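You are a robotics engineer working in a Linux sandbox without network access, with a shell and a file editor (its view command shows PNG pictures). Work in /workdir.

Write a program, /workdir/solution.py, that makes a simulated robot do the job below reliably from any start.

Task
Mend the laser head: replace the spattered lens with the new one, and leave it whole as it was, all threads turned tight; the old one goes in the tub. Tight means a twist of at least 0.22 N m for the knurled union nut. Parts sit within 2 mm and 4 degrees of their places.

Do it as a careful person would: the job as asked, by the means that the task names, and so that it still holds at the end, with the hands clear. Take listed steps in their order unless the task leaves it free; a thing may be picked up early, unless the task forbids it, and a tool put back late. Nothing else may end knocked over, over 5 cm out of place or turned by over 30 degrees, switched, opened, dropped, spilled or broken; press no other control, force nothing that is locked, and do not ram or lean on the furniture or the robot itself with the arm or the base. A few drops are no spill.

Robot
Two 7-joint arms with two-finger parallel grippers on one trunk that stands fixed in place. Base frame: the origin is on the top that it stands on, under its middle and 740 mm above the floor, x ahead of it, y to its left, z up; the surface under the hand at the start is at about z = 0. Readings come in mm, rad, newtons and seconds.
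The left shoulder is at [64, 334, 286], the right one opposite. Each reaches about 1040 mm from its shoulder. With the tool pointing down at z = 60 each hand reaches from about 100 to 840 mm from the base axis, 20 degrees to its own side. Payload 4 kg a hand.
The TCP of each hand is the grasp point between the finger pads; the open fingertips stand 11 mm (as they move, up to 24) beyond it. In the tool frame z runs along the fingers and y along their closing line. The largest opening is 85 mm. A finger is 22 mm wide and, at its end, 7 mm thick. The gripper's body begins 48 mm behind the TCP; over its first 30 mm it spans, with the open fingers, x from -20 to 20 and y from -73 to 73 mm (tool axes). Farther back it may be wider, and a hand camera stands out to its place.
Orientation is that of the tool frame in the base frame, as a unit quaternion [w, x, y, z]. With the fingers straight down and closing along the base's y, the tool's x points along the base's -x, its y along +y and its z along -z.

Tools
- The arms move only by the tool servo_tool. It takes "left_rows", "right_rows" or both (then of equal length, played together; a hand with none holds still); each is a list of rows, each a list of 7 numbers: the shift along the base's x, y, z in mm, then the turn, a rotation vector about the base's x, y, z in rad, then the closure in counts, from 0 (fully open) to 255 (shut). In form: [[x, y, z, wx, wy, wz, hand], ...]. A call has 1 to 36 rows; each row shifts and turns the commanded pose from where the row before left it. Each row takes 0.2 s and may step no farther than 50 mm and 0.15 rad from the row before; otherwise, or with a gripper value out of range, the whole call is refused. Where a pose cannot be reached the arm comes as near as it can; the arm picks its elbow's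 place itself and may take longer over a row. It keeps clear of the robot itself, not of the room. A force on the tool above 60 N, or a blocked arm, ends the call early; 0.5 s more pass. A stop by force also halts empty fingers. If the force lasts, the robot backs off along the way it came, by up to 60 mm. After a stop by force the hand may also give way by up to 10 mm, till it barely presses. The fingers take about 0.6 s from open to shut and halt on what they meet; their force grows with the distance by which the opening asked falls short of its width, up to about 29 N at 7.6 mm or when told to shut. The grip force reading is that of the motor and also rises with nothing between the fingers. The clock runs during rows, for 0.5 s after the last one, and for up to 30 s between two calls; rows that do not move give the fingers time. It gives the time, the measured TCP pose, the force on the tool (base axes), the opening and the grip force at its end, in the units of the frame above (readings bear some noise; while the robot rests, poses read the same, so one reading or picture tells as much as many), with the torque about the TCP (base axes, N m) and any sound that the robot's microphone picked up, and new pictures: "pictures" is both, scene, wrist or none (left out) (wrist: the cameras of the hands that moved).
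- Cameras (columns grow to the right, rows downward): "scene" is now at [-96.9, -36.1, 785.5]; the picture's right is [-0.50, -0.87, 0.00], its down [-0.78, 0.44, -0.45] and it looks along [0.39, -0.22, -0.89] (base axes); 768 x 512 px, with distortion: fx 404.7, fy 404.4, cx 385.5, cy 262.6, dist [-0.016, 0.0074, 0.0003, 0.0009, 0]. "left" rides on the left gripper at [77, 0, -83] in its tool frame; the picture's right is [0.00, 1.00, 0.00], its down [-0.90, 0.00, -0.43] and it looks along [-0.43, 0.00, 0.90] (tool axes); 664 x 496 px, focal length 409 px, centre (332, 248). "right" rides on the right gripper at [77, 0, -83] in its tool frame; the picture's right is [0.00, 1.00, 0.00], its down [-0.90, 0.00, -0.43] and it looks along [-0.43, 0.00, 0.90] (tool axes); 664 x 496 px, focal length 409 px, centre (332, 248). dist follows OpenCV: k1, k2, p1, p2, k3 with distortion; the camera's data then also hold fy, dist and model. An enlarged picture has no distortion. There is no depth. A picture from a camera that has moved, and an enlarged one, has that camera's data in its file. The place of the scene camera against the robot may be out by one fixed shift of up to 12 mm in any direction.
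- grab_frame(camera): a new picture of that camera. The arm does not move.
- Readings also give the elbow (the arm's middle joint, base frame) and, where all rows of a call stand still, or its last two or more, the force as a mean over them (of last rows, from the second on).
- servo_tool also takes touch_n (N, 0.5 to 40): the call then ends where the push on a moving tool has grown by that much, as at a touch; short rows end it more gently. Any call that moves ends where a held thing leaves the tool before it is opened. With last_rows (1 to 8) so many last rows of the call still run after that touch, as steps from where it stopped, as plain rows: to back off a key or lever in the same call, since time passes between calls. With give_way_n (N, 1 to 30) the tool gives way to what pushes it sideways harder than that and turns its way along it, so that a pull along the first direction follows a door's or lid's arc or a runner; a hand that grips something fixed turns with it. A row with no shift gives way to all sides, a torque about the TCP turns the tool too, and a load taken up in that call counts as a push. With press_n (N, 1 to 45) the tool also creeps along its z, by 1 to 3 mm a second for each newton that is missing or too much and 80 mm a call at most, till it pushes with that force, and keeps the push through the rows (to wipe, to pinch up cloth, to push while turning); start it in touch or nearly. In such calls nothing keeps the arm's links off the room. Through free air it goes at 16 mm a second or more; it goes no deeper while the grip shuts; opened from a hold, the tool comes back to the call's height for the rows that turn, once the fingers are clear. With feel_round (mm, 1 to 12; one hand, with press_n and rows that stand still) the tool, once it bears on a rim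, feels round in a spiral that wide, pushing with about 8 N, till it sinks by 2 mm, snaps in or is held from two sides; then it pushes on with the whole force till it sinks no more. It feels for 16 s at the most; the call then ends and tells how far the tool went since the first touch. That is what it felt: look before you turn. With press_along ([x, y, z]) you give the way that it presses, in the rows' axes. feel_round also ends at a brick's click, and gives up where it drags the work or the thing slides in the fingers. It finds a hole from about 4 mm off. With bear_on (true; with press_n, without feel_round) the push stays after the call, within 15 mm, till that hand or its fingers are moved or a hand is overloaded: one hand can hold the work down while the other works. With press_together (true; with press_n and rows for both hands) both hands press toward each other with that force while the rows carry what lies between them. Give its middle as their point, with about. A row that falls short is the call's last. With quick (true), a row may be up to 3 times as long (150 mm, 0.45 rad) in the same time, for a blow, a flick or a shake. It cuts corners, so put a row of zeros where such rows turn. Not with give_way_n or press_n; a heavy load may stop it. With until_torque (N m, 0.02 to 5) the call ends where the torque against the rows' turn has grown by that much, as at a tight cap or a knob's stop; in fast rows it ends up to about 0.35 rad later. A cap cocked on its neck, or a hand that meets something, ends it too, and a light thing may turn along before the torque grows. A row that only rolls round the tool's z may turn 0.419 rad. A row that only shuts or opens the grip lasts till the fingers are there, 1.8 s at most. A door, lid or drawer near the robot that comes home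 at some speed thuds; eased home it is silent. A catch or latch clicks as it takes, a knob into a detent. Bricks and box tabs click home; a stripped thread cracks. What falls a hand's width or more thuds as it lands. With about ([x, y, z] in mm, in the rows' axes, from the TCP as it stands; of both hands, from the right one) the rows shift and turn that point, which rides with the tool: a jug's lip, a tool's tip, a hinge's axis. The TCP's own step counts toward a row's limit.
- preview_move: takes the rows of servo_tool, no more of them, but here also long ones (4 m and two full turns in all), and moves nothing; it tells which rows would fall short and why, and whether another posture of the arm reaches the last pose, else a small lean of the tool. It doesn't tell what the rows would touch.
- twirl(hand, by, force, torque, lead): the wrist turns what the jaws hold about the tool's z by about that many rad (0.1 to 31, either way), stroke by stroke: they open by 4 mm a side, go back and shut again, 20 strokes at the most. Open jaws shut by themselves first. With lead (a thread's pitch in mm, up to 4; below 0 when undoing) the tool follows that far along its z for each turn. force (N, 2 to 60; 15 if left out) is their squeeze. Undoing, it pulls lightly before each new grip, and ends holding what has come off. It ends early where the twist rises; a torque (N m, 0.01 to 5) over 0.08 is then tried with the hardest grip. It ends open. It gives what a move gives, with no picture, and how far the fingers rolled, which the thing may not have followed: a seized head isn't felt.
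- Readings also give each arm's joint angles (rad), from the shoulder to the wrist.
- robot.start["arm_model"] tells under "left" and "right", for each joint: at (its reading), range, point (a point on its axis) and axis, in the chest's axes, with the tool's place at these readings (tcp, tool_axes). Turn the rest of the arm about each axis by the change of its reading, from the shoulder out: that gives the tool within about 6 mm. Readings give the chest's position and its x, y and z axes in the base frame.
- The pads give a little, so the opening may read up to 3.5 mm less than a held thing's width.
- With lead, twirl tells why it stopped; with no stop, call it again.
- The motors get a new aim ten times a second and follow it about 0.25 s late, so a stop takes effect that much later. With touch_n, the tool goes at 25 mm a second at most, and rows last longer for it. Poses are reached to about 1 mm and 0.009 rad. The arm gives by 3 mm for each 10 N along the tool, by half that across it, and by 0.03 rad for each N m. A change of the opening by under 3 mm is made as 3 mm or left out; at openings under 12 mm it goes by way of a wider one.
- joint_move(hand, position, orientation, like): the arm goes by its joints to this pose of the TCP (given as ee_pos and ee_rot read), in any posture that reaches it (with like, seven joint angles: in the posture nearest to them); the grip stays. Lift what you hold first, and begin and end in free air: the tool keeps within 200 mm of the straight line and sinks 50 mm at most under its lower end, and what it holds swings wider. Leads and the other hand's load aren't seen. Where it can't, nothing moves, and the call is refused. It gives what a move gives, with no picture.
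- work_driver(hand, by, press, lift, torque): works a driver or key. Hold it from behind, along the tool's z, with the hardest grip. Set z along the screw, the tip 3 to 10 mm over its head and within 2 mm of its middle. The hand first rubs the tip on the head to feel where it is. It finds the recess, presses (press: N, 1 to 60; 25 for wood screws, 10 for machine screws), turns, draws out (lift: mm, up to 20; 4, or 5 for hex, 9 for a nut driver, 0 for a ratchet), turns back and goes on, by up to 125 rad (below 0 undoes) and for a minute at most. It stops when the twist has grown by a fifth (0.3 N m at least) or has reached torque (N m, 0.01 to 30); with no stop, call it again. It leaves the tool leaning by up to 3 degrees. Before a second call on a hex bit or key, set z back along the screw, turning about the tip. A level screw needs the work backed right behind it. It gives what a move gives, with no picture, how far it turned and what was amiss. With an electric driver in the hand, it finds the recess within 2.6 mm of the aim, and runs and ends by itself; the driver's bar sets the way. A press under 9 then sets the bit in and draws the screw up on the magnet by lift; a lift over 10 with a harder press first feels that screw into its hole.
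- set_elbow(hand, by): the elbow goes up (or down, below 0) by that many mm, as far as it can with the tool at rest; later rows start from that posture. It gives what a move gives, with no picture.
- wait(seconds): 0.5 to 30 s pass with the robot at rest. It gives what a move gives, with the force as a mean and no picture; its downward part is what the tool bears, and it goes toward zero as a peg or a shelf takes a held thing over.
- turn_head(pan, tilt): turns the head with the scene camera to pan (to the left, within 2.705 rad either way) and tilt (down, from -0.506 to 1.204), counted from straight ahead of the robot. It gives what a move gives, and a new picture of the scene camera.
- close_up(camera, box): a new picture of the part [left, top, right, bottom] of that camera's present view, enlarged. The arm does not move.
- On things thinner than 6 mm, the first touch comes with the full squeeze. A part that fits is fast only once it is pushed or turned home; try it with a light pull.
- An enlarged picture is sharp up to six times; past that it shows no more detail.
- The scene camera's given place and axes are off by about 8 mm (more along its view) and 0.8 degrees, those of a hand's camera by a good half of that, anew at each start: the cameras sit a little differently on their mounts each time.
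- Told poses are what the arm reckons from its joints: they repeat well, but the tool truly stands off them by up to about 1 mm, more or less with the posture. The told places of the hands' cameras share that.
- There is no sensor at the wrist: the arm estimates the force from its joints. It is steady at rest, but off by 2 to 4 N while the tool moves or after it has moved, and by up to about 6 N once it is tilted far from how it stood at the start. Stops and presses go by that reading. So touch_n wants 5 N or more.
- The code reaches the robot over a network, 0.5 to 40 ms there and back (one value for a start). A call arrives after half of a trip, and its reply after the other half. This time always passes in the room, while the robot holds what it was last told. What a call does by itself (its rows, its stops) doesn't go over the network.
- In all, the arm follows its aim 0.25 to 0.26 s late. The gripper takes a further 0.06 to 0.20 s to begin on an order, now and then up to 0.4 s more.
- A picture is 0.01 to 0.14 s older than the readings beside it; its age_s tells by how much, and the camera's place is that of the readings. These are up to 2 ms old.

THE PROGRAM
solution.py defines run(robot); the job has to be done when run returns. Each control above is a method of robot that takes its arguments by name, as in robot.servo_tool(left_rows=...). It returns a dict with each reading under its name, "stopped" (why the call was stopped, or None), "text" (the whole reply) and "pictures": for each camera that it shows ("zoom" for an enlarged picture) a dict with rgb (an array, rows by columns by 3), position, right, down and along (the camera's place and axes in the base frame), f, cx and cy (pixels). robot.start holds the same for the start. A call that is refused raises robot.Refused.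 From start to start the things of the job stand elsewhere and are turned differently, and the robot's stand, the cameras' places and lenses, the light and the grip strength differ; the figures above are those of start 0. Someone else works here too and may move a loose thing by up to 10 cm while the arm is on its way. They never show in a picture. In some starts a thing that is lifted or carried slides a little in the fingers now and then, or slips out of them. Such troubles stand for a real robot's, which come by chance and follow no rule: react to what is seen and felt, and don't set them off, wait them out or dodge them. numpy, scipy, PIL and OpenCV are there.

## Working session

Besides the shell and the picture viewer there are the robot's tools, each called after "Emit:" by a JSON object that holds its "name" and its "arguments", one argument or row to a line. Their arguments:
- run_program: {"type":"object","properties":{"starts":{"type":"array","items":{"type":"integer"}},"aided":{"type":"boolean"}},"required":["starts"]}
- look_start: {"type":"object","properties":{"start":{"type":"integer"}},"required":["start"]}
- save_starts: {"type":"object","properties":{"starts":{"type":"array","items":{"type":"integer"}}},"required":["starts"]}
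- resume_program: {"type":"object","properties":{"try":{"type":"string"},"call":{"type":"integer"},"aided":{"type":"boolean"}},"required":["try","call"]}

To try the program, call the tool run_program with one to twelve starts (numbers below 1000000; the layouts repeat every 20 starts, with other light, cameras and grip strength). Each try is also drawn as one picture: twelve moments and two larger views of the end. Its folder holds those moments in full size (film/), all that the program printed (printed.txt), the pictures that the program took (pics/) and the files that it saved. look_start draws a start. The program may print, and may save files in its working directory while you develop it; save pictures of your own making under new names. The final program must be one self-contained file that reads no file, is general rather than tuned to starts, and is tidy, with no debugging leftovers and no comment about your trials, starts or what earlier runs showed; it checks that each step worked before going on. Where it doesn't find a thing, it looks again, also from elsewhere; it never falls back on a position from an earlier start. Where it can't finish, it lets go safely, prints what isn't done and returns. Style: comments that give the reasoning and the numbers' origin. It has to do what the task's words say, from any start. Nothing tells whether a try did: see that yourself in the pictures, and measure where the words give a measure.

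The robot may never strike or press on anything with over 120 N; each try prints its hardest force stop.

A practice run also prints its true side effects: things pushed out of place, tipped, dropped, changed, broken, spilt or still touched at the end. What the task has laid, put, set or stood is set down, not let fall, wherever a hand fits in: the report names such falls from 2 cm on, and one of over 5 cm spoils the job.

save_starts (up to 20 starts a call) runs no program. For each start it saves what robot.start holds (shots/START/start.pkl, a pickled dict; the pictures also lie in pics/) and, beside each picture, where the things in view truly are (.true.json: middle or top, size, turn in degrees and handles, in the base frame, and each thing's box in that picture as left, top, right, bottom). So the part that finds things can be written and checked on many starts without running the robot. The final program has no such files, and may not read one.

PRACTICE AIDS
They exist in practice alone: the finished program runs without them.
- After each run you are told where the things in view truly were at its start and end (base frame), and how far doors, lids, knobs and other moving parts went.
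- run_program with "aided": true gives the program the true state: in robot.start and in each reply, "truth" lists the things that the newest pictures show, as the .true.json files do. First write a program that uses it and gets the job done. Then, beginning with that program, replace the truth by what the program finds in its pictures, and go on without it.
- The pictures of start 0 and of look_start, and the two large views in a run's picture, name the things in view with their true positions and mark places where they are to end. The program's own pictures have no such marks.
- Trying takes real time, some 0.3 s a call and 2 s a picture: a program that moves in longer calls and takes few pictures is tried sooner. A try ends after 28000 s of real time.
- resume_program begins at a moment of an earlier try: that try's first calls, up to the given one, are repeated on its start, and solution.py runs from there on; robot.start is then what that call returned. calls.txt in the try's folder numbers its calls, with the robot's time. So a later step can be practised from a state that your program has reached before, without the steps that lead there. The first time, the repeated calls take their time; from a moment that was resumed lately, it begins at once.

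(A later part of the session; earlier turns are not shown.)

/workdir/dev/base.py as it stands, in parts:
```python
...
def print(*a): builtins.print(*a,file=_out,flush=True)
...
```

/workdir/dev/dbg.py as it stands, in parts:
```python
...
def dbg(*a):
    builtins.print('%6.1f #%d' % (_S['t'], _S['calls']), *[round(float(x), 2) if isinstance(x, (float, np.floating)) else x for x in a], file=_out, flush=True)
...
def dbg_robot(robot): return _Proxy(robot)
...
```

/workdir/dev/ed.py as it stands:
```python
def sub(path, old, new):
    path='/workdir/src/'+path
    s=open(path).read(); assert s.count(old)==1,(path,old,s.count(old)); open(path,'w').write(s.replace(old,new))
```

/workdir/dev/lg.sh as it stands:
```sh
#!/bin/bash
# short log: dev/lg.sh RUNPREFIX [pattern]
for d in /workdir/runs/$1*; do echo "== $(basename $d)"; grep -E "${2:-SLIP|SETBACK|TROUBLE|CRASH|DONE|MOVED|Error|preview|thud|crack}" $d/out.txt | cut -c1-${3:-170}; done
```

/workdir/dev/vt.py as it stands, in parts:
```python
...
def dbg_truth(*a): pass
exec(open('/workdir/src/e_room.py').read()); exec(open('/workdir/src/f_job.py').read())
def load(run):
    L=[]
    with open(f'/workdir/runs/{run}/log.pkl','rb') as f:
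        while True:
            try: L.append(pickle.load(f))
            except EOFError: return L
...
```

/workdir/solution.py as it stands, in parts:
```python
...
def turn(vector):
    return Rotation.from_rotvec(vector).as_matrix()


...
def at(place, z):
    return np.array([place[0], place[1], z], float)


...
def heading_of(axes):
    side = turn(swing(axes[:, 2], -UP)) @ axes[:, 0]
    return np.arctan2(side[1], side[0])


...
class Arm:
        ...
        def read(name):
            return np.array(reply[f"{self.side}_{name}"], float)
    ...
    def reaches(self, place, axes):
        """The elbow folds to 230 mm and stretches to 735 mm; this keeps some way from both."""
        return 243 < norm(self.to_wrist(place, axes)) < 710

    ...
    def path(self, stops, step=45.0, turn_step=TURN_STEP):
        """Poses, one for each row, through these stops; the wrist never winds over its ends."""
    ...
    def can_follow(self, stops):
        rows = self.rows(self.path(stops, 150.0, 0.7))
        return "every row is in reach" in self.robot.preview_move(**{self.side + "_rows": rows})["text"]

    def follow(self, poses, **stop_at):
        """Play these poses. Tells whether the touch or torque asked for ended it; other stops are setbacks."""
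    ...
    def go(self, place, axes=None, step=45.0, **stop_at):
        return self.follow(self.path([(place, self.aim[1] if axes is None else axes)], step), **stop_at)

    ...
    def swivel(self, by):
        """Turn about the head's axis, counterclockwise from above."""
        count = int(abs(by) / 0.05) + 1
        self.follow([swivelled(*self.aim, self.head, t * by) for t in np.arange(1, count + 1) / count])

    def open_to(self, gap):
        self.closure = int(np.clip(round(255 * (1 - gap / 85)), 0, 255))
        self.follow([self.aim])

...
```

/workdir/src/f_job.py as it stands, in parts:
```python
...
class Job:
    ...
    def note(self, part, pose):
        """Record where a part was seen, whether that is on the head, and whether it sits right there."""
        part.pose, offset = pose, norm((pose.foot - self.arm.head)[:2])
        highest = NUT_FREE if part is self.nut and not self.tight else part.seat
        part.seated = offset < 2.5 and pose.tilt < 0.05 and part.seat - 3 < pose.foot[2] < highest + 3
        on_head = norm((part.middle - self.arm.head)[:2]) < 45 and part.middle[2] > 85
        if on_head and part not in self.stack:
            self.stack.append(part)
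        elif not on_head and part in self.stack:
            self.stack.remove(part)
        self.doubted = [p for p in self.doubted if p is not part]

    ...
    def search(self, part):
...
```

```bash
cd /workdir; dev/lg.sh 021 'SLIP|SETBACK|TROUBLE|CRASH|DONE|MOVED|Error|preview|thud|crack|twists|stroke|pull|tip |on head' 200
```

```text
== 021_start13
 134.6 #73 tip [174.8  -0.6 143.9] [-0.1  0.2  2.6]
 251.5 #115 pull 3.9 [ 1.4 -0.9  1.3] 53.8
 327.8 #180 MOVED new lens [268.  -9.   8.] [279. -31.   8.] 0 hand [266.5  -6.7 116.4]
 327.8 #181 MOVED new lens [279. -31.   8.] [285. -42.   8.] 0 hand [266.4  -6.9  61.1]
 327.8 #181 SETBACK the new lens lies otherwise than it seemed
 329.1 #182 MOVED new lens [285. -42.   8.] [292. -55.   8.] 0 hand [266.4  -6.9  61.1]
 334.0 #187 SETBACK the new lens seemed to have been moved
 374.1 #220 on head new lens 0.38 [ 1.9 -1.2  2.6]
 398.0 #243 on head nozzle 0.23 [ 2.3 -0.5  3. ]
 430.4 #267 on head union nut 0.29 [ 2.  -0.6  1.3]
 441.3 #275 tip [174.4   1.  144.1] [2.2 0.1 2.6]
 452.7 #281 stroke False 20.42 [ 0.11  0.35 -0.03] [ 1.8 -3.8  1.2]
 471.4 #287 stroke False 15.62 [ 0.05  0.15 -0.05] [ 2.5 -3.1  2.7]
 491.2 #293 stroke False 10.81 [ 0.15 -0.02  0.13] [ 0.4 -3.7  0.3]
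 513.3 #299 stroke False 6.0 [0.16 0.19 0.03] [-0.5 -3.9  0.7]
 531.7 #305 stroke False 1.2 [ 0.06  0.15 -0.22] [ 1.  -0.9  9.3]
 546.2 #311 stroke True 0.26 [ 0.14 -0.13 -0.39] [ 0.8 -0.2  2.6]
 573.0 #334 twists [0.28 0.07 0.37 0.35 0.39] [3.7 0.4 2.8]
 586.1 #344 DONE []
== 021_start14
 130.6 #73 tip [225.4  98.7 144. ] [0.4 1.4 0.3]
 246.7 #115 pull 3.7 [ 1.7  0.5 -1.7] 53.5
 335.6 #194 on head new lens 0.41 [1.1 0.8 0.3]
 357.7 #217 on head nozzle 0.72 [1.2 2.  1.1]
 389.4 #241 on head union nut 0.4 [ 0.8  0.9 -0.4]
 400.1 #249 tip [225.6  97.9 144. ] [0.8 1.9 0.5]
 411.6 #255 stroke False 22.16 [-0.06 -0.18  0.02] [0.2 1.  0.4]
 430.7 #261 stroke False 17.35 [-0.3   0.15 -0.02] [ 0.8  2.  -0.2]
 450.4 #267 stroke False 12.54 [0.03 0.1  0.04] [-2.2 -1.  -0.6]
 470.8 #273 stroke False 7.73 [-0.24 -0.07 -0.03] [-0.3  1.2 -0.7]
 486.6 #279 stroke True 5.92 [-0.44  0.07  0.15] [ 1.2  2.7 -0.8]
 500.9 #285 stroke True 1.99 [-0.23  0.11 -0.25] [ 0.2  3.  -1.1]
 522.9 #305 twists [0.24 0.4  0.31 0.39] [ 2.   0.5 -1.3]
 535.0 #315 DONE []
== 021_start17
 129.3 #73 tip [225.1  49.1 143.7] [-1.1  0.9  0.7]
 245.7 #115 pull 3.8 [-1.6  0.7 -1.9] 54.0
 256.7 #123     heard: thud
 256.7 #123 SLIP the union nut slipped out of the fingers [339.05  50.38 220.62]
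 346.8 #197 on head new lens 0.14 [-1.8  0.4  0.3]
 368.7 #220 on head nozzle 0.84 [-2.   0.6 -1.2]
 399.6 #244 on head union nut 0.28 [-1.6  0.4  0.3]
 410.6 #252 tip [224.3  49.5 143.9] [-2.2 -0.1  1.5]
 422.6 #258 stroke False 20.16 [ 0.06 -0.16  0.26] [1.8 0.3 0. ]
 443.5 #264 stroke False 15.36 [-0.24 -0.27  0.15] [ 1.6  1.8 -0.6]
 462.3 #270 stroke False 10.56 [ 0.02 -0.19 -0.05] [1.5 0.7 0.5]
 475.8 #276 stroke True 9.89 [-0.05 -0.25  0.16] [-1.6  0.3  0.9]
 488.1 #282 stroke False 5.08 [-0.38 -0.05  0.22] [-1.9  3.  -0.1]
 508.6 #288 stroke False 0.28 [-0.07 -0.23  0.29] [0.4 1.4 3.5]
 521.8 #294 stroke True 0.06 [-0.17 -0.15 -0.03] [-1.3  2.4  1.6]
 542.1 #311 twists [0.37 0.35 0.54] [-2.7  0.7  0. ]
 553.8 #321 DONE []
== 021_start18
 129.5 #73 tip [275.2  49.7 143.9] [0.5 0.4 1.8]
 245.1 #115 pull 4.2 [-0.8  0.9 -0.1] 54.1
 334.2 #194 on head new lens 0.49 [0.7 0.3 0.7]
 358.6 #217 on head nozzle 0.21 [ 1.1  1.4 -1.5]
 392.0 #241 on head union nut 0.2 [0.4 1.8 0.9]
 403.1 #249 tip [274.3  48.8 143.8] [0.1 0.7 0. ]
 415.0 #255 stroke False 20.4 [ 0.27 -0.14  0.09] [ 2.5  1.3 -0.3]
 439.1 #261 stroke False 15.6 [-0.05  0.03 -0.02] [4.2 2.7 0. ]
 460.0 #267 stroke False 10.8 [-0.18  0.11 -0.13] [2.3 5.6 1.1]
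 478.5 #273 stroke False 5.99 [ 0.26 -0.21 -0.03] [2.2 2.1 0.1]
 498.6 #279 stroke False 1.19 [ 0.05 -0.06  0.02] [3.1 2.4 1. ]
 512.5 #285 stroke True 0.13 [ 0.05 -0.11 -0.33] [1.1 1.6 1.1]
 528.9 #299 twists [0.47 0.63] [-0.1  1.5  1.4]
 540.8 #309 DONE []
== 021_start19
 130.1 #73 tip [275.  -50.5 143.7] [-0.3 -0.2  1.9]
 246.0 #115 pull 3.6 [-0.1  0.2 -0.3] 54.1
 320.2 #180 MOVED new lens [395. 160.   8.] [475. 215.   8.] 0 hand [395.8 159.4 167.5]
 320.2 #181 SETBACK the new lens is not where it should be
 363.0 #214 on head new lens 0.06 [-0.9 -0.4  2.5]
 388.6 #237 on head nozzle 0.35 [-1.7  0.6 -0.6]
 421.4 #261 on head union nut -0.17 [ 0.5 -0.5  0.6]
 432.3 #269 tip [275.3 -50.8 144. ] [-0.1  0.1  2. ]
 447.9 #275 stroke True 19.39 [-0.01  0.18  0.07] [2.5 0.7 1.5]
 466.2 #281 stroke False 14.59 [ 0.22 -0.11 -0.01] [ 0.7 -1.2  0.7]
 485.0 #287 stroke False 9.78 [ 0.06 -0.09  0.09] [-0.3 -0.1  0.1]
 508.7 #293 stroke False 4.97 [-0.04 -0.09  0.1 ] [0.2 0.3 0.2]
 527.7 #299 stroke False 0.16 [ 0.3  -0.03 -0.05] [ 0.4 -1.   1. ]
 541.6 #305 stroke True -1.0 [0.16 0.09 0.05] [-0.4 -1.   0.4]
 574.0 #334 twists [0.36 0.23 0.35 0.35 0.84 0.31 0.44] [ 1.1  0.9 -0.3]
 586.9 #344 DONE []
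== 021_start4
 129.2 #73 tip [274.3  49.8 144.1] [ 1.3 -0.3  0.4]
 244.7 #115 pull 4.2 [ 2.5 -1.7  0.3] 54.0
 332.0 #189     heard: thud
 332.0 #189 SLIP the new lens slipped out of the fingers [141.81 110.77 248.69]
 378.7 #222 on head new lens 0.52 [-0.8  0.6  2.3]
 408.1 #247 on head nozzle 0.45 [-0.8 -0.3 -1.2]
 441.0 #271 on head union nut 0.57 [ 2.  -0.9  0.6]
 451.9 #279 tip [273.9  50.5 144.1] [ 0.9 -2.8 -0.1]
 464.2 #285 stroke False 22.07 [-0.05  0.18 -0.02] [ 2.4 -4.4  2.8]
 482.9 #291 stroke False 17.26 [0.16 0.47 0.05] [ 3.9 -5.8  0.2]
 501.4 #297 stroke False 12.46 [ 0.05  0.19 -0.03] [ 1.  -4.3  1.7]
 520.8 #303 stroke False 7.67 [0.15 0.39 0.05] [ 2.8 -6.   0.3]
 539.7 #309 stroke False 2.86 [0.1  0.17 0.04] [-1.1 -2.7  3.5]
 553.0 #315 stroke True 1.97 [ 0.02  0.17 -0.29] [ 0.8 -1.2 -0.9]
 575.6 #335 twists [0.48 0.34 0.28 0.82] [ 0.2 -2.7  0.8]
 587.8 #345 DONE []
```

View /workdir/runs/021_start17/film.png

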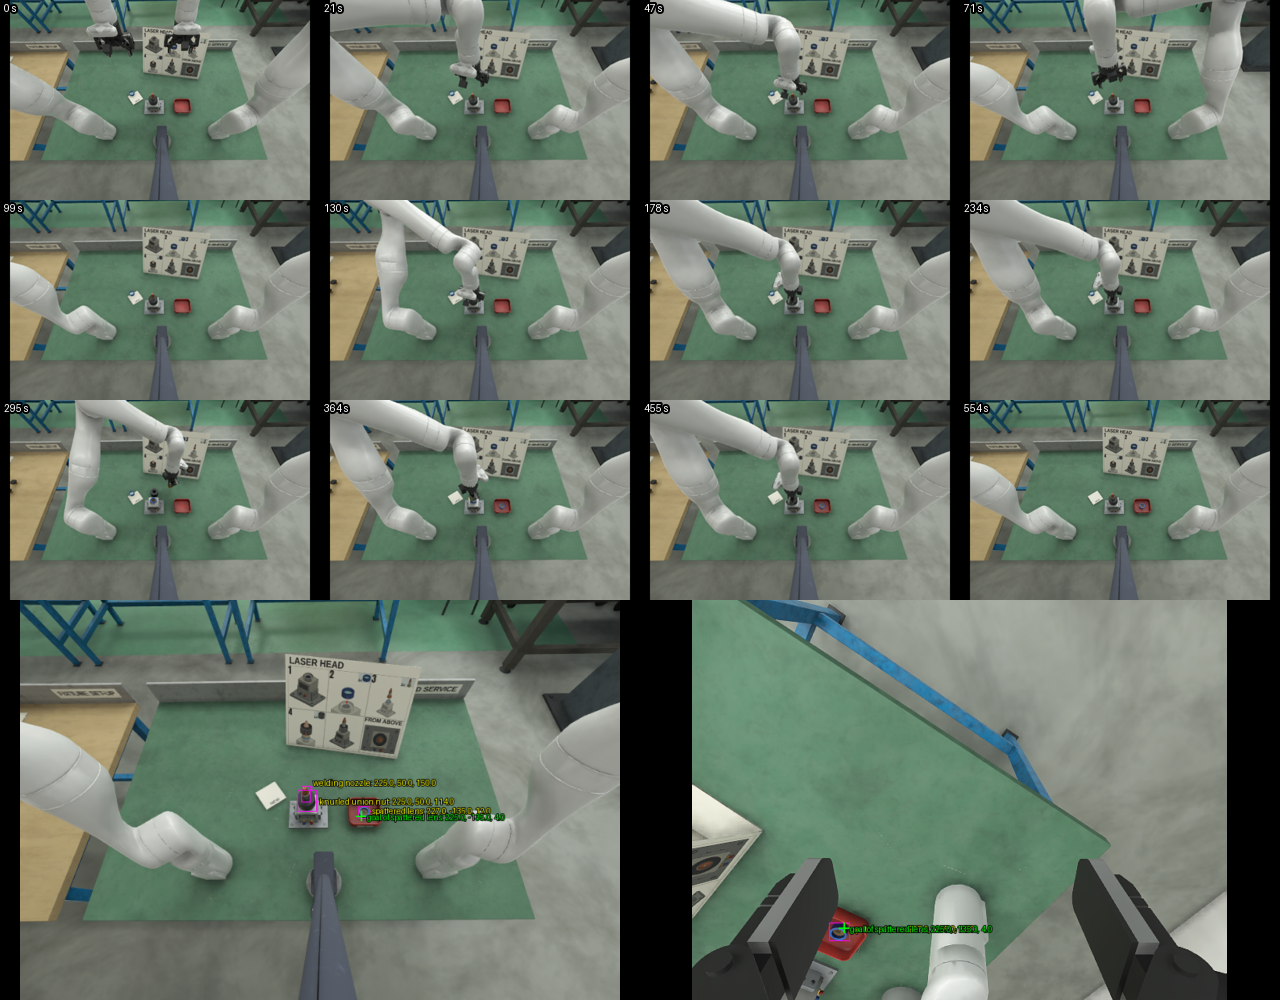

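```bash
cd /workdir; sed -n 308,336p runs/021_start13/calls.txt | cut -c1-200; grep -A12 "stroke True" runs/021_start13/out.txt | cut -c1-200; python3 - <<'E'
import pickle
L=[]
with open('/workdir/runs/021_start13/log.pkl','rb') as f:
    while True:
        try: L.append(pickle.load(f))
        except EOFError: break
for t in L[-4]['truth']: print(t)
E
```

```text
308 541.4 s servo_tool
309 542.1 s servo_tool
310 544.0 s servo_tool
311 546.2 s servo_tool
312 547.3 s servo_tool
313 548.3 s servo_tool
314 548.3 s close_up
315 549.4 s servo_tool
316 549.7 s preview_move
317 554.0 s servo_tool
318 554.8 s servo_tool
319 557.3 s servo_tool
320 558.4 s servo_tool
321 559.4 s servo_tool
322 560.8 s servo_tool
323 561.8 s servo_tool
324 562.7 s servo_tool
325 563.6 s servo_tool
326 564.8 s servo_tool
327 565.7 s servo_tool
328 567.2 s servo_tool
329 568.1 s servo_tool
330 569.0 s servo_tool
331 570.0 s servo_tool
332 571.1 s servo_tool
333 572.1 s servo_tool
334 573.0 s servo_tool
335 573.9 s servo_tool
336 575.3 s servo_tool
 546.2 #311 stroke True 0.26 [ 0.14 -0.13 -0.39] [ 0.8 -0.2  2.6]
 548.3 #314 pic 59 close_view
 548.3 #314 judge union nut [175.21  -0.07 102.02] -> [175.24   0.65  96.01] tilt 0.91 0.96 0.9
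 548.3 #314 SEE union nut c [175.51   0.67 113.51] tilt 0.91 sure 0.9 ERR [ 0.5  0.7 -0.5] true tilt 0
 549.4 #316 best left 15.71 [177.03  -7.3  126.24] -0.04 [-0.15  0.55 -0.83] 14
 558.4 #320 close [177.1  -7.5 127. ] 53.8 [ 4.9 -0.3  5.3] [-0.3   0.16  0.17]
 561.8 #323 close [176.7  -7.7 127. ] 53.8 [ 1.8 -0.5  3.1] [-0.17  0.1   0.06]
 564.8 #326 close [176.   -7.4 127. ] 53.1 [2.9 0.1 2.6] [-0.28  0.4   0.31]
 568.1 #329 close [175.7  -8.2 126.8] 52.8 [ 2.2 -0.1  4.1] [-0.33  0.16  0.16]
 571.1 #332 close [175.   -8.3 127. ] 53.1 [ 3.5 -0.1  2.6] [-0.19  0.26  0.27]
 573.0 #334 twists [0.28 0.07 0.37 0.35 0.39] [3.7 0.4 2.8]
 575.3 #337 pic 60 close_view
 575.3 #337 judge union nut [175.24   0.65  96.01] -> [174.93  -0.81  96.59] tilt 0.49 0.82 0.82
{'name': 'new lens', 'centre': [175.0, 0.0, 107.0], 'size': [36.0, 36.0, 15.0], 'yaw': 170.0, 'tilt': 0, 'foot_top_z': [99.0, 114.0]}
{'name': 'welding nozzle', 'centre': [175.0, 1.0, 150.0], 'size': [36.0, 36.0, 84.0], 'yaw': -100.0, 'tilt': 0, 'foot_top_z': [108.0, 192.0]}
{'name': 'knurled union nut', 'centre': [175.0, 0.0, 114.0], 'size': [54.0, 54.0, 35.0], 'yaw': 87.0, 'tilt': 0, 'foot_top_z': [96.0, 131.0]}
{'name': 'used tub', 'top': [175.0, -185.0, 4.0], 'size': [99.0, 89.0], 'yaw': -90.0}
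{'name': 'optics pad', 'centre': [170.0, 170.0, 3.0], 'size': [80.0, 80.0, 6.0], 'yaw': -90.0, 'tilt': 0, 'foot_top_z': [0.0, 6.0]}
{'name': 'tub', 'centre': [175.0, -185.0, 16.0], 'size': [105.0, 95.0, 32.0], 'yaw': -90.0, 'tilt': 0, 'foot_top_z': [0.0, 32.0]}
{'name': 'laser head leaflet', 'centre': [461.0, 53.0, 133.0], 'size': [420.0, 193.0, 265.0], 'yaw': -105.0, 'tilt': 0, 'foot_top_z': [0.0, 265.0]}
```

```bash
cd /workdir; cat > dev/x5.py <<'E'
def _run(robot):
    robot = dbg_robot(robot)
    st = dict(robot.start); st['pictures'] = robot.grab_frame(camera='left')['pictures']; robot.start = st
    arm = Arm(robot, 'left')
    class J: pass
    j = J(); j.arm = arm; _S['job'] = j
    def nut():
        r = robot.grab_frame(camera='left')
        return [t for t in r['truth'] if t['name'] == 'knurled union nut'][0]
    arm.head = at(nut()['centre'], 0)
    arm.closure = int(round(255 * (1 - 66 / 85)))
    dbg('yaw', nut()['yaw'])
    for step, n in ((-0.07, 12), (0.05, 16)):
        for k in range(n):
            arm.open_to(43.5); t0 = arm.twist; h0 = heading_of(arm.axes)
            arm.swivel(step); h = arm.twist; h1 = heading_of(arm.axes); ff = robot.wait(seconds=0.5)['left_finger_force']
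            arm.open_to(59.5)
            dbg('probe', step, 'drop', h - arm.twist, 'rise', h - t0, 'moved', (h1 - h0) * 1000, 'spring', (heading_of(arm.axes) - h1) * 1000, 'yaw', nut()['yaw'], 'grip', ff)
E
cat src/[a-z]_*.py dev/dbg.py dev/x5.py > solution.py
```

```text
(no output)
```

Emit:
{"name": "resume_program", "arguments": {
  "try": "021_start13",
  "call": 319,
  "aided": true
}}

```text
start 13: the program ran to its end; ended at 676 s after 143 calls; force stops 0; side effects: none; picture: runs/022_start13/film.png
truly, at the start (base frame, mm): new lens middle [268.0, -9.0, 8.0], turned 81.0 degrees; welding nozzle middle [175.0, 0.0, 150.0], turned -90.0 degrees; knurled union nut middle [175.0, 0.0, 114.0], turned -90.0 degrees; used tub top [175.0, -185.0, 4.0], turned -90.0 degrees; laser head leaflet middle [461.0, 53.0, 133.0], turned -105.0 degrees
truly, at the end (base frame, mm): welding nozzle middle [175.0, 1.0, 150.0], turned -100.0 degrees; knurled union nut middle [175.0, 0.0, 114.0], turned 110.0 degrees; spattered lens middle [175.0, -185.0, 12.0], turned -45.0 degrees; used tub top [175.0, -185.0, 4.0], turned -90.0 degrees; tub middle [175.0, -185.0, 16.0], turned -90.0 degrees; optics pad middle [170.0, 170.0, 3.0], turned -90.0 degrees; laser head leaflet middle [461.0, 53.0, 133.0], turned -105.0 degrees
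```

```bash
cd /workdir; cat runs/022_start13/out.txt | cut -c1-200
```

```text
   0.0 #3 yaw 87.0
 562.0 #8 probe -0.07 drop 0.21 rise 0.12 moved -56.59 spring -10.46 yaw 83.0 grip 32.2
 565.9 #13 probe -0.07 drop 0.34 rise 0.47 moved -64.04 spring -8.86 yaw 82.0 grip 28.5
 570.5 #18 probe -0.07 drop 0.43 rise 0.48 moved -56.31 spring -16.23 yaw 82.0 grip 28.3
 574.5 #23 probe -0.07 drop 0.3 rise 0.27 moved -51.84 spring -16.3 yaw 78.0 grip 29.2
 578.4 #28 probe -0.07 drop 0.33 rise 0.38 moved -57.8 spring -8.76 yaw 75.0 grip 29.2
 582.3 #33 probe -0.07 drop 0.69 rise 0.69 moved -50.38 spring -25.19 yaw 73.0 grip 29.5
 586.2 #38 probe -0.07 drop 0.61 rise 0.78 moved -44.74 spring -22.23 yaw 73.0 grip 30.8
 590.5 #43 probe -0.07 drop 0.56 rise 0.64 moved -49.39 spring 0.0 yaw 73.0 grip 30.8
 595.0 #48 probe -0.07 drop 0.46 rise 0.13 moved -72.06 spring 0.0 yaw 73.0 grip 32.6
 599.1 #53 probe -0.07 drop 0.13 rise 0.38 moved -80.18 spring -10.45 yaw 73.0 grip 31.7
 603.4 #58 probe -0.07 drop 0.42 rise 0.2 moved -54.6 spring -17.94 yaw 73.0 grip 28.3
 608.0 #63 probe -0.07 drop 0.79 rise 0.69 moved -45.97 spring -16.88 yaw 73.0 grip 29.7
 612.1 #68 probe 0.05 drop -0.06 rise -0.13 moved 43.09 spring 9.34 yaw 73.0 grip 29.4
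 616.8 #73 probe 0.05 drop -0.4 rise -0.21 moved 37.68 spring 12.21 yaw 74.0 grip 29.3
 620.9 #78 probe 0.05 drop -0.31 rise -0.35 moved 31.96 spring 17.99 yaw 77.0 grip 29.0
 625.0 #83 probe 0.05 drop -0.37 rise -0.32 moved 34.86 spring 9.29 yaw 79.0 grip 29.7
 629.4 #88 probe 0.05 drop -0.37 rise -0.21 moved 41.85 spring 9.25 yaw 81.0 grip 29.4
 633.5 #93 probe 0.05 drop -0.33 rise -0.37 moved 37.26 spring 10.47 yaw 83.0 grip 29.9
 637.4 #98 probe 0.05 drop -0.36 rise -0.38 moved 38.95 spring 10.47 yaw 85.0 grip 30.3
 641.5 #103 probe 0.05 drop -0.25 rise -0.37 moved 44.5 spring 7.51 yaw 88.0 grip 29.6
 645.4 #108 probe 0.05 drop -0.27 rise -0.15 moved 41.58 spring 10.44 yaw 90.0 grip 29.8
 649.5 #113 probe 0.05 drop -0.15 rise -0.15 moved 49.04 spring 0.0 yaw 93.0 grip 29.8
 653.6 #118 probe 0.05 drop -0.11 rise -0.12 moved 50.33 spring 0.0 yaw 96.0 grip 29.3
 657.7 #123 probe 0.05 drop -0.06 rise 0.08 moved 48.87 spring 1.5 yaw 99.0 grip 29.7
 662.3 #128 probe 0.05 drop -0.01 rise -0.07 moved 47.38 spring 0.0 yaw 102.0 grip 29.2
 667.0 #133 probe 0.05 drop -0.05 rise 0.02 moved 48.87 spring 0.0 yaw 104.0 grip 29.6
 671.5 #138 probe 0.05 drop 0.0 rise -0.01 moved 50.65 spring 8.86 yaw 108.0 grip 29.2
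 675.9 #143 probe 0.05 drop 0.03 rise -0.08 moved 46.13 spring 0.0 yaw 110.0 grip 29.9
```

```bash
cd /workdir; dev/lg.sh 021 'SEE union|twists' 200; dev/lg.sh 021 'SEE|INSPECT|GRIP' 200 | awk '{print}' | grep -oE "(SEE|INSPECT|GRIP) [a-z ]+ c .*sure [0-9.]+" | sed -E 's/ c \[.*sure//' | sort | awk '{k=$1" "$2" "$3; if(NF==3)k=$1" "$2; a[k]=a[k]" "$NF} END{for(k in a)print k":"a[k]}'
```

```text
== 021_start13
 273.3 #132 SEE union nut c [290.12 126.06  17.25] tilt 0.75 sure 0.86 ERR [ 0.1  0.1 -0.8] true tilt 0
 406.1 #253 SEE union nut c [289.39 126.81  16.82] tilt 0.78 sure 0.83 ERR [-0.6  0.8 -1.2] true tilt 0
 432.7 #270 SEE union nut c [175.31   0.15 119.52] tilt 0.79 sure 0.89 ERR [ 0.3  0.1 -0.5] true tilt 0
 548.3 #314 SEE union nut c [175.51   0.67 113.51] tilt 0.91 sure 0.9 ERR [ 0.5  0.7 -0.5] true tilt 0
 573.0 #334 twists [0.28 0.07 0.37 0.35 0.39] [3.7 0.4 2.8]
 575.3 #337 SEE union nut c [175.04  -0.91 114.09] tilt 0.49 sure 0.82 ERR [ 0.  -0.9  0.1] true tilt 0
== 021_start14
 267.9 #132 SEE union nut c [327.35 236.65  16.83] tilt 0.61 sure 0.86 ERR [ 0.3  0.7 -1.2] true tilt 0
 365.9 #227 SEE union nut c [327.34 236.81  16.88] tilt 0.68 sure 0.86 ERR [ 0.3  0.8 -1.1] true tilt 0
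 391.7 #244 SEE union nut c [225.19 100.24 119.94] tilt 0.93 sure 0.89 ERR [ 0.2  0.2 -0.1] true tilt 0
 502.8 #288 SEE union nut c [224.65  99.92 113.95] tilt 0.97 sure 0.89 ERR [-0.4 -0.1 -0.1] true tilt 0
 522.9 #305 twists [0.24 0.4  0.31 0.39] [ 2.   0.5 -1.3]
 525.2 #308 SEE union nut c [225.68  98.47 114.16] tilt 0.16 sure 0.84 ERR [ 0.7 -1.5  0.2] true tilt 0
== 021_start17
 376.4 #230 SEE union nut c [326.48  49.55  17.46] tilt 0.56 sure 0.86 ERR [-0.5 -0.4 -0.5] true tilt 0
 401.9 #247 SEE union nut c [224.92  49.83 119.46] tilt 0.63 sure 0.85 ERR [-0.1 -0.2 -0.5] true tilt 0
 523.7 #297 SEE union nut c [224.92  49.82 113.52] tilt 1.03 sure 0.9 ERR [-0.1 -0.2 -0.5] true tilt 0
 542.1 #311 twists [0.37 0.35 0.54] [-2.7  0.7  0. ]
 544.3 #314 SEE union nut c [225.47  48.4  113.87] tilt 0.24 sure 0.86 ERR [ 0.5 -1.6 -0.1] true tilt 0
== 021_start18
 265.3 #132 SEE union nut c [143.73  95.74  17.28] tilt 0.66 sure 0.86 ERR [-0.3 -0.3 -0.7] true tilt 0
 367.0 #227 SEE union nut c [143.6   95.89  17.41] tilt 0.58 sure 0.84 ERR [-0.4 -0.1 -0.6] true tilt 0
 394.3 #244 SEE union nut c [274.7   50.15 119.52] tilt 0.47 sure 0.95 ERR [-0.3  0.1 -0.5] true tilt 0
 514.4 #288 SEE union nut c [274.98  49.73 113.71] tilt 0.71 sure 0.93 ERR [-0.  -0.3 -0.3] true tilt 0
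 528.9 #299 twists [0.47 0.63] [-0.1  1.5  1.4]
 531.1 #302 SEE union nut c [275.34  48.54 114.15] tilt 0.53 sure 0.81 ERR [ 0.3 -1.5  0.1] true tilt 0
== 021_start19
 265.8 #132 SEE union nut c [135.87 -67.38  16.3 ] tilt 0.57 sure 0.86 ERR [-0.1  0.6 -1.7] true tilt 0
 396.4 #247 SEE union nut c [135.66 -67.57  16.49] tilt 0.65 sure 0.82 ERR [-0.3  0.4 -1.5] true tilt 0
 423.6 #264 SEE union nut c [274.58 -49.87 119.21] tilt 0.7 sure 0.89 ERR [-0.4  0.1 -0.8] true tilt 0
 543.6 #308 SEE union nut c [275.14 -49.64 113.94] tilt 1.6 sure 0.86 ERR [ 0.1  0.4 -0.1] true tilt 0
 574.0 #334 twists [0.36 0.23 0.35 0.35 0.84 0.31 0.44] [ 1.1  0.9 -0.3]
 576.3 #337 SEE union nut c [274.88 -51.21 113.98] tilt 0.39 sure 0.84 ERR [-0.1 -1.2 -0. ] true tilt 0
== 021_start4
 265.2 #132 SEE union nut c [136.19  67.85  16.83] tilt 0.26 sure 0.84 ERR [-0.8 -0.1 -1.2] true tilt 0
 415.8 #257 SEE union nut c [136.37  67.58  17.2 ] tilt 0.69 sure 0.79 ERR [-0.6 -0.4 -0.8] true tilt 0
 443.4 #274 SEE union nut c [274.46  50.24 119.91] tilt 1.16 sure 0.85 ERR [-0.5  0.2 -0.1] true tilt 0
 554.8 #318 SEE union nut c [274.36  50.44 113.98] tilt 0.99 sure 0.86 ERR [-0.6  0.4 -0. ] true tilt 0
 575.6 #335 twists [0.48 0.34 0.28 0.82] [ 0.2 -2.7  0.8]
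 577.9 #338 SEE union nut c [274.94  48.43 114.46] tilt 0.74 sure 0.79 ERR [-0.1 -1.6  0.5] true tilt 0
INSPECT new lens: 0.73 0.8 0.81
GRIP union nut: 0.66 0.69 0.69 0.79 0.81 0.81 0.82 0.83 0.83 0.83 0.83 0.84 0.84 0.84 0.85 0.85 0.86 0.86 0.86 0.87 0.87 0.87 0.88 0.88 0.88 0.88 0.88 0.88 0.88 0.88 0.88 0.89 0.9 0.91 0.96
GRIP spattered lens: 0.82 0.84 0.84 0.86 0.86 0.91 0.93 0.94 0.94 0.94 0.95 0.95
SEE new lens: 0.0 0.86 0.87 0.88 0.89 0.89 0.89 0.89 0.89 0.89 0.91 0.91 0.92 0.93 0.98
SEE spattered lens: 0.68 0.7 0.7 0.71 0.71 0.71 0.71 0.71 0.71 0.75 0.79 0.82 0.88 0.89 0.9 0.9 0.92 0.93
SEE nozzle: 0.75 0.77 0.77 0.77 0.77 0.78 0.8 0.8 0.8 0.81 0.82 0.82 0.82 0.82 0.82 0.83 0.83 0.84 0.85 0.86 0.87 0.88 0.88 0.89
INSPECT union nut: 0.87
SEE union nut: 0.79 0.79 0.81 0.82 0.82 0.83 0.84 0.84 0.84 0.84 0.85 0.85 0.86 0.86 0.86 0.86 0.86 0.86 0.86 0.86 0.86 0.89 0.89 0.89 0.89 0.9 0.9 0.93 0.95
GRIP new lens: 0.89 0.89 0.91 0.91 0.91 0.91 0.91 0.92 0.92 0.92 0.93 0.93 0.93 0.93 0.93 0.94 0.94 0.94 0.94 0.95
GRIP nozzle: 0.79 0.79 0.81 0.81 0.82 0.83 0.83 0.84 0.84 0.85 0.85 0.85 0.86 0.86 0.86 0.86 0.86 0.86 0.87 0.87 0.87 0.87 0.87 0.87 0.88 0.88 0.88 0.91 0.94 0.96
```

```bash
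cd /workdir; for p in "new lens" nozzle "spattered lens"; do echo $p; grep -hE "SEE $p" runs/02[01]*/out.txt runs/019*/out.txt | grep ERR | python3 -c "
import sys,re,numpy as np
R=[]
for l in sys.stdin:
    m=re.search(r'c \[(.*?)\] tilt (\S+) sure (\S+) ERR \[(.*?)\]',l)
    c=list(map(float,m[1].split())); e=list(map(float,m[4].split()))
    if c[2]>90 and float(m[3])>0.5: R.append(c[2:]+[float(m[2])]+e)
R=np.array(R); print(len(R)); print(np.percentile(R,[0,5,50,95,100],axis=0).round(2))
"; done
```

```text
new lens
57
[[ 1.0254e+02  2.0000e-02 -2.1000e+00 -1.1000e+00 -4.5000e+00]
 [ 1.0391e+02  6.0000e-02 -1.7200e+00 -9.0000e-01 -3.0800e+00]
 [ 1.0709e+02  4.0890e+01 -1.0000e-01 -1.0000e-01  1.0000e-01]
 [ 1.1025e+02  1.5770e+02  1.6800e+00  9.2000e-01  3.2400e+00]
 [ 1.1131e+02  1.5988e+02  3.2000e+00  1.6000e+00  4.3000e+00]]
nozzle
42
[[ 1.4836e+02  2.0000e-02 -1.4000e+00 -3.0000e-01 -1.6000e+00]
 [ 1.4868e+02  3.0000e-02 -1.0000e+00 -9.0000e-02 -1.3000e+00]
 [ 1.4912e+02  1.9000e-01 -4.0000e-01  5.0000e-01 -9.0000e-01]
 [ 1.4982e+02  3.6000e-01  3.9000e-01  1.1900e+00 -2.1000e-01]
 [ 1.5079e+02  4.1000e-01  4.0000e-01  1.6000e+00  8.0000e-01]]
spattered lens
20
[[ 1.0661e+02  4.0000e-02 -9.0000e-01 -5.0000e-01 -4.0000e-01]
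 [ 1.0673e+02  6.0000e-02 -5.2000e-01 -5.0000e-01 -3.0000e-01]
 [ 1.0706e+02  1.6000e-01  0.0000e+00 -5.0000e-02  5.0000e-02]
 [ 1.1767e+02  9.0140e+01  6.1000e-01  5.2000e-01  6.3000e-01]
 [ 1.1822e+02  9.0140e+01  7.0000e-01  9.0000e-01  1.2000e+00]]
```

```bash
cd /workdir; python3 - <<'E'
exec(open('/workdir/dev/ed.py').read())
sub('f_job.py', "part.seated = offset < 2.5 and pose.tilt < 0.05 and part.seat - 3 < pose.foot[2] < highest + 3",
 "part.seated = offset < 4 and pose.tilt < 0.05 and part.seat - 3 < pose.foot[2] < highest + 2")
E
cat > dev/x6.py <<'E'
# forced drops: the part is let fall, tilted, on its n-th carry
SCEN = eval(open('/workdir/dev/scen.txt').read())
_travel = Job.travel
def travel(self, plan):
    arm = self.arm
    if 'scen' not in _S:
        key = int(self.robot.start['pictures']['scene']['rgb'].sum())
        n = int(open('/workdir/dev/count.txt').read()) if False else key
        _S['rng'] = np.random.default_rng(key); _S['scen'] = list(SCEN); _S['carry'] = {}
    if arm.load:
        k = _S['carry'][arm.load.name] = _S['carry'].get(arm.load.name, 0) + 1
        for s in _S['scen']:
            if s[0] == arm.load.name and s[1] == k:
                rng = _S['rng']; poses = arm.path(plan.stops[:-1], 20.0); n0 = len(arm.path(plan.stops[:1], 20.0))
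                u = rng.uniform(*s[2]); arm.follow(poses[:n0 + int(u * (len(poses) - n0))] or [arm.aim])
                a = rng.uniform(*s[3]); p, R = arm.aim; part = arm.load; arm.load = None
                high = at(p, max(p[2], 190)); arm.go(high)
                for sign in rng.permutation([1, -1]):
                    R2 = R @ turn([0, sign * a, 0])
                    if arm.reaches(high, R2) and arm.can_follow([(high, R2)]): break
                else: R2 = R
                arm.go(high, R2); arm.open_to(85); arm.go(high, R); arm.load = part
                dbg('FORCED drop', s, 'at', high, 'tilt', a)
                arm.open_to(0)
    return _travel(self, plan)
Job.travel = travel
E
cat > dev/hook.sh <<'E'
#!/bin/bash
cd /workdir; (cat src/[a-z]_*.py dev/dbg.py; sed "s|^SCEN = .*|SCEN = $2|" dev/$1.py) > solution.py
E
chmod +x dev/hook.sh; dev/hook.sh x6 "[('nozzle',1,(0.5,1),(0.7,1.1)),('union nut',1,(0.5,1),(0.7,1.1))]"; tail -30 solution.py | head -5
```

```text
def run(robot):
    try: _run(robot)
    except Exception:
        dbg('CRASH', traceback.format_exc()); raise
# forced drops: the part is let fall, tilted, on its n-th carry
```

Emit:
{"name": "run_program", "arguments": {
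  "starts": [0,3,6,9],
  "aided": true
}}

```text
start 0: the program ran to its end; ended at 1805 s after 1209 calls; force stops 0; side effects: none; picture: runs/023_start0/film.png
truly, at the start (base frame, mm): new lens middle [458.0, -84.0, 8.0], turned 133.0 degrees; welding nozzle middle [275.0, -100.0, 150.0], turned -90.0 degrees; knurled union nut middle [275.0, -100.0, 114.0], turned -90.0 degrees; used tub top [275.0, -285.0, 4.0], turned -90.0 degrees; tub middle [275.0, -285.0, 16.0], turned -90.0 degrees; laser head leaflet middle [618.0, -176.0, 133.0], turned -92.0 degrees
truly, at the end (base frame, mm): welding nozzle middle [275.0, -100.0, 150.0], turned 46.0 degrees; knurled union nut middle [275.0, -100.0, 120.0], turned 177.0 degrees; spattered lens middle [275.0, -285.0, 12.0], turned -60.0 degrees; used tub top [275.0, -285.0, 4.0], turned -90.0 degrees; optics pad middle [270.0, 70.0, 3.0], turned -90.0 degrees; tub middle [275.0, -285.0, 16.0], turned -90.0 degrees; laser head leaflet middle [618.0, -176.0, 133.0], turned -92.0 degrees
Looking for it, as the union nut slipped out of the fingers.
Looking for it, as the nozzle slipped out of the fingers.
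Once more, as the union nut is not where it should be.
Once more, as the union nut is not where it should be.
Once more, as the union nut is not where it should be.
Once more, as the union nut is not where it should be.
Once more, as the union nut is not where it should be.
Once more, as the union nut is not where it should be.
Once more, as the union nut is not where it should be.
Once more, as there is no way to set the union nut down.
Once more, as there is no way to set the union nut down.
Once more, as the union nut is not where it should be.
Once more, as the union nut is not where it should be.
Looking for it, as the union nut slipped out of the fingers.
Once more, as the left arm did not get where it should.
Once more, as the left arm finds no way there.
Once more, as the left arm finds no way there.
Once more, as the left arm finds no way there.
Once more, as the left arm finds no way there.
Once more, as the left arm finds no way there.
Once more, as the left arm finds no way there.
Once more, as the left arm finds no way there.
Once more, as the left arm finds no way there.
Once more, as the left arm finds no way there.
Once more, as the left arm finds no way there.
Once more, as the left arm finds no way there.
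Once more, as the left arm finds no way there.
Once more, as the left arm finds no way there.
Once more, as the left arm finds no way there.
Once more, as the left arm finds no way there.
Once more, as the left arm finds no way there.
Stopping, as too much went wrong.
While clearing up, the left arm did not get where it should.
Not done: the union nut is not tight.

start 3: the program ran to its end; ended at 1558 s after 1039 calls; force stops 0; side effects: none; picture: runs/023_start3/film.png
truly, at the start (base frame, mm): new lens middle [198.0, 261.0, 14.0], turned -21.0 degrees; welding nozzle middle [275.0, 100.0, 150.0], turned -90.0 degrees; knurled union nut middle [275.0, 100.0, 114.0], turned -90.0 degrees; used tub top [275.0, -85.0, 4.0], turned -90.0 degrees; laser head leaflet middle [486.0, 160.0, 133.0], turned -86.0 degrees; optics pad middle [232.0, 258.0, 3.0], turned -55.0 degrees; tub middle [275.0, -85.0, 16.0], turned -90.0 degrees
truly, at the end (base frame, mm): new lens middle [275.0, 100.0, 107.0], turned -74.0 degrees; welding nozzle middle [225.0, 57.0, 19.0], turned -144.0 degrees; knurled union nut middle [142.0, 323.0, 18.0], turned -47.0 degrees; spattered lens middle [276.0, -85.0, 12.0], turned -68.0 degrees; used tub top [275.0, -85.0, 4.0], turned -90.0 degrees
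Looking for it, as the union nut slipped out of the fingers.
Looking for it, as the union nut slipped out of the fingers.
Looking for it, as the nozzle slipped out of the fingers.
Once more, as the new lens seemed to have been moved.
Once more, as the tub seemed to have been moved.
Once more, as no hand gets at the nozzle.
Once more, as no hand gets at the nozzle.
Once more, as no hand gets at the nozzle.
Once more, as no hand gets at the nozzle.
Once more, as no hand gets at the nozzle.
Once more, as no hand gets at the nozzle.
Once more, as no hand gets at the nozzle.
Once more, as no hand gets at the nozzle.
Once more, as no hand gets at the nozzle.
Once more, as no hand gets at the nozzle.
Once more, as no hand gets at the nozzle.
Once more, as no hand gets at the nozzle.
Once more, as no hand gets at the nozzle.
Once more, as no hand gets at the nozzle.
Once more, as no hand gets at the nozzle.
Once more, as no hand gets at the nozzle.
Once more, as no hand gets at the nozzle.
Once more, as no hand gets at the nozzle.
Once more, as no hand gets at the nozzle.
Once more, as no hand gets at the nozzle.
Once more, as no hand gets at the nozzle.
Once more, as no hand gets at the nozzle.
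Once more, as no hand gets at the nozzle.
Once more, as no hand gets at the nozzle.
Once more, as no hand gets at the nozzle.
Once more, as no hand gets at the nozzle.
Stopping, as too much went wrong.
Not done: the nozzle is not in its place on the head; the union nut is not in its place on the head; the union nut is not tight.

start 6: the program ran to its end; ended at 797 s after 487 calls; force stops 0; side effects: none; picture: runs/023_start6/film.png
truly, at the start (base frame, mm): new lens middle [132.0, 145.0, 8.0], turned -140.0 degrees; welding nozzle middle [225.0, 50.0, 150.0], turned -90.0 degrees; knurled union nut middle [225.0, 50.0, 114.0], turned -90.0 degrees; used tub top [225.0, -135.0, 4.0], turned -90.0 degrees; laser head leaflet middle [442.0, 131.0, 133.0], turned -105.0 degrees; optics pad middle [220.0, 220.0, 3.0], turned -90.0 degrees
truly, at the end (base frame, mm): welding nozzle middle [225.0, 50.0, 150.0], turned 121.0 degrees; knurled union nut middle [225.0, 50.0, 114.0], turned 71.0 degrees; spattered lens middle [226.0, -135.0, 12.0], turned -60.0 degrees; used tub top [225.0, -135.0, 4.0], turned -90.0 degrees
Looking for it, as the union nut slipped out of the fingers.
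Looking for it, as the nozzle slipped out of the fingers.
Once more, as the right arm did not get where it should.
Once more, as the union nut lies otherwise than it seemed.
The laser head is mended.

start 9: the program ran to its end; ended at 1134 s after 659 calls; force stops 0; side effects: union nut on the floor; picture: runs/023_start9/film.png
truly, at the start (base frame, mm): new lens middle [285.0, -34.0, 8.0], turned 55.0 degrees; welding nozzle middle [275.0, 50.0, 150.0], turned -90.0 degrees; knurled union nut middle [275.0, 50.0, 114.0], turned -90.0 degrees; used tub top [275.0, -135.0, 4.0], turned -90.0 degrees; laser head leaflet middle [478.0, 21.0, 133.0], turned -92.0 degrees; tub middle [275.0, -135.0, 16.0], turned -90.0 degrees; optics pad middle [270.0, 220.0, 3.0], turned -90.0 degrees
truly, at the end (base frame, mm): new lens middle [285.0, -34.0, 8.0], turned 55.0 degrees; welding nozzle middle [275.0, 50.0, 150.0], turned -90.0 degrees; knurled union nut middle [-1122.0, 474.0, -713.0], turned 43.0 degrees; spattered lens middle [275.0, 50.0, 107.0], turned -90.0 degrees; used tub top [275.0, -135.0, 4.0], turned -90.0 degrees
Looking for it, as the union nut slipped out of the fingers.
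Stopping, as the union nut was not found.
Not done: the new lens is not in its place on the head; the union nut is not in its place on the head; the union nut is not tight; the spattered lens is not set down in the tub.
```

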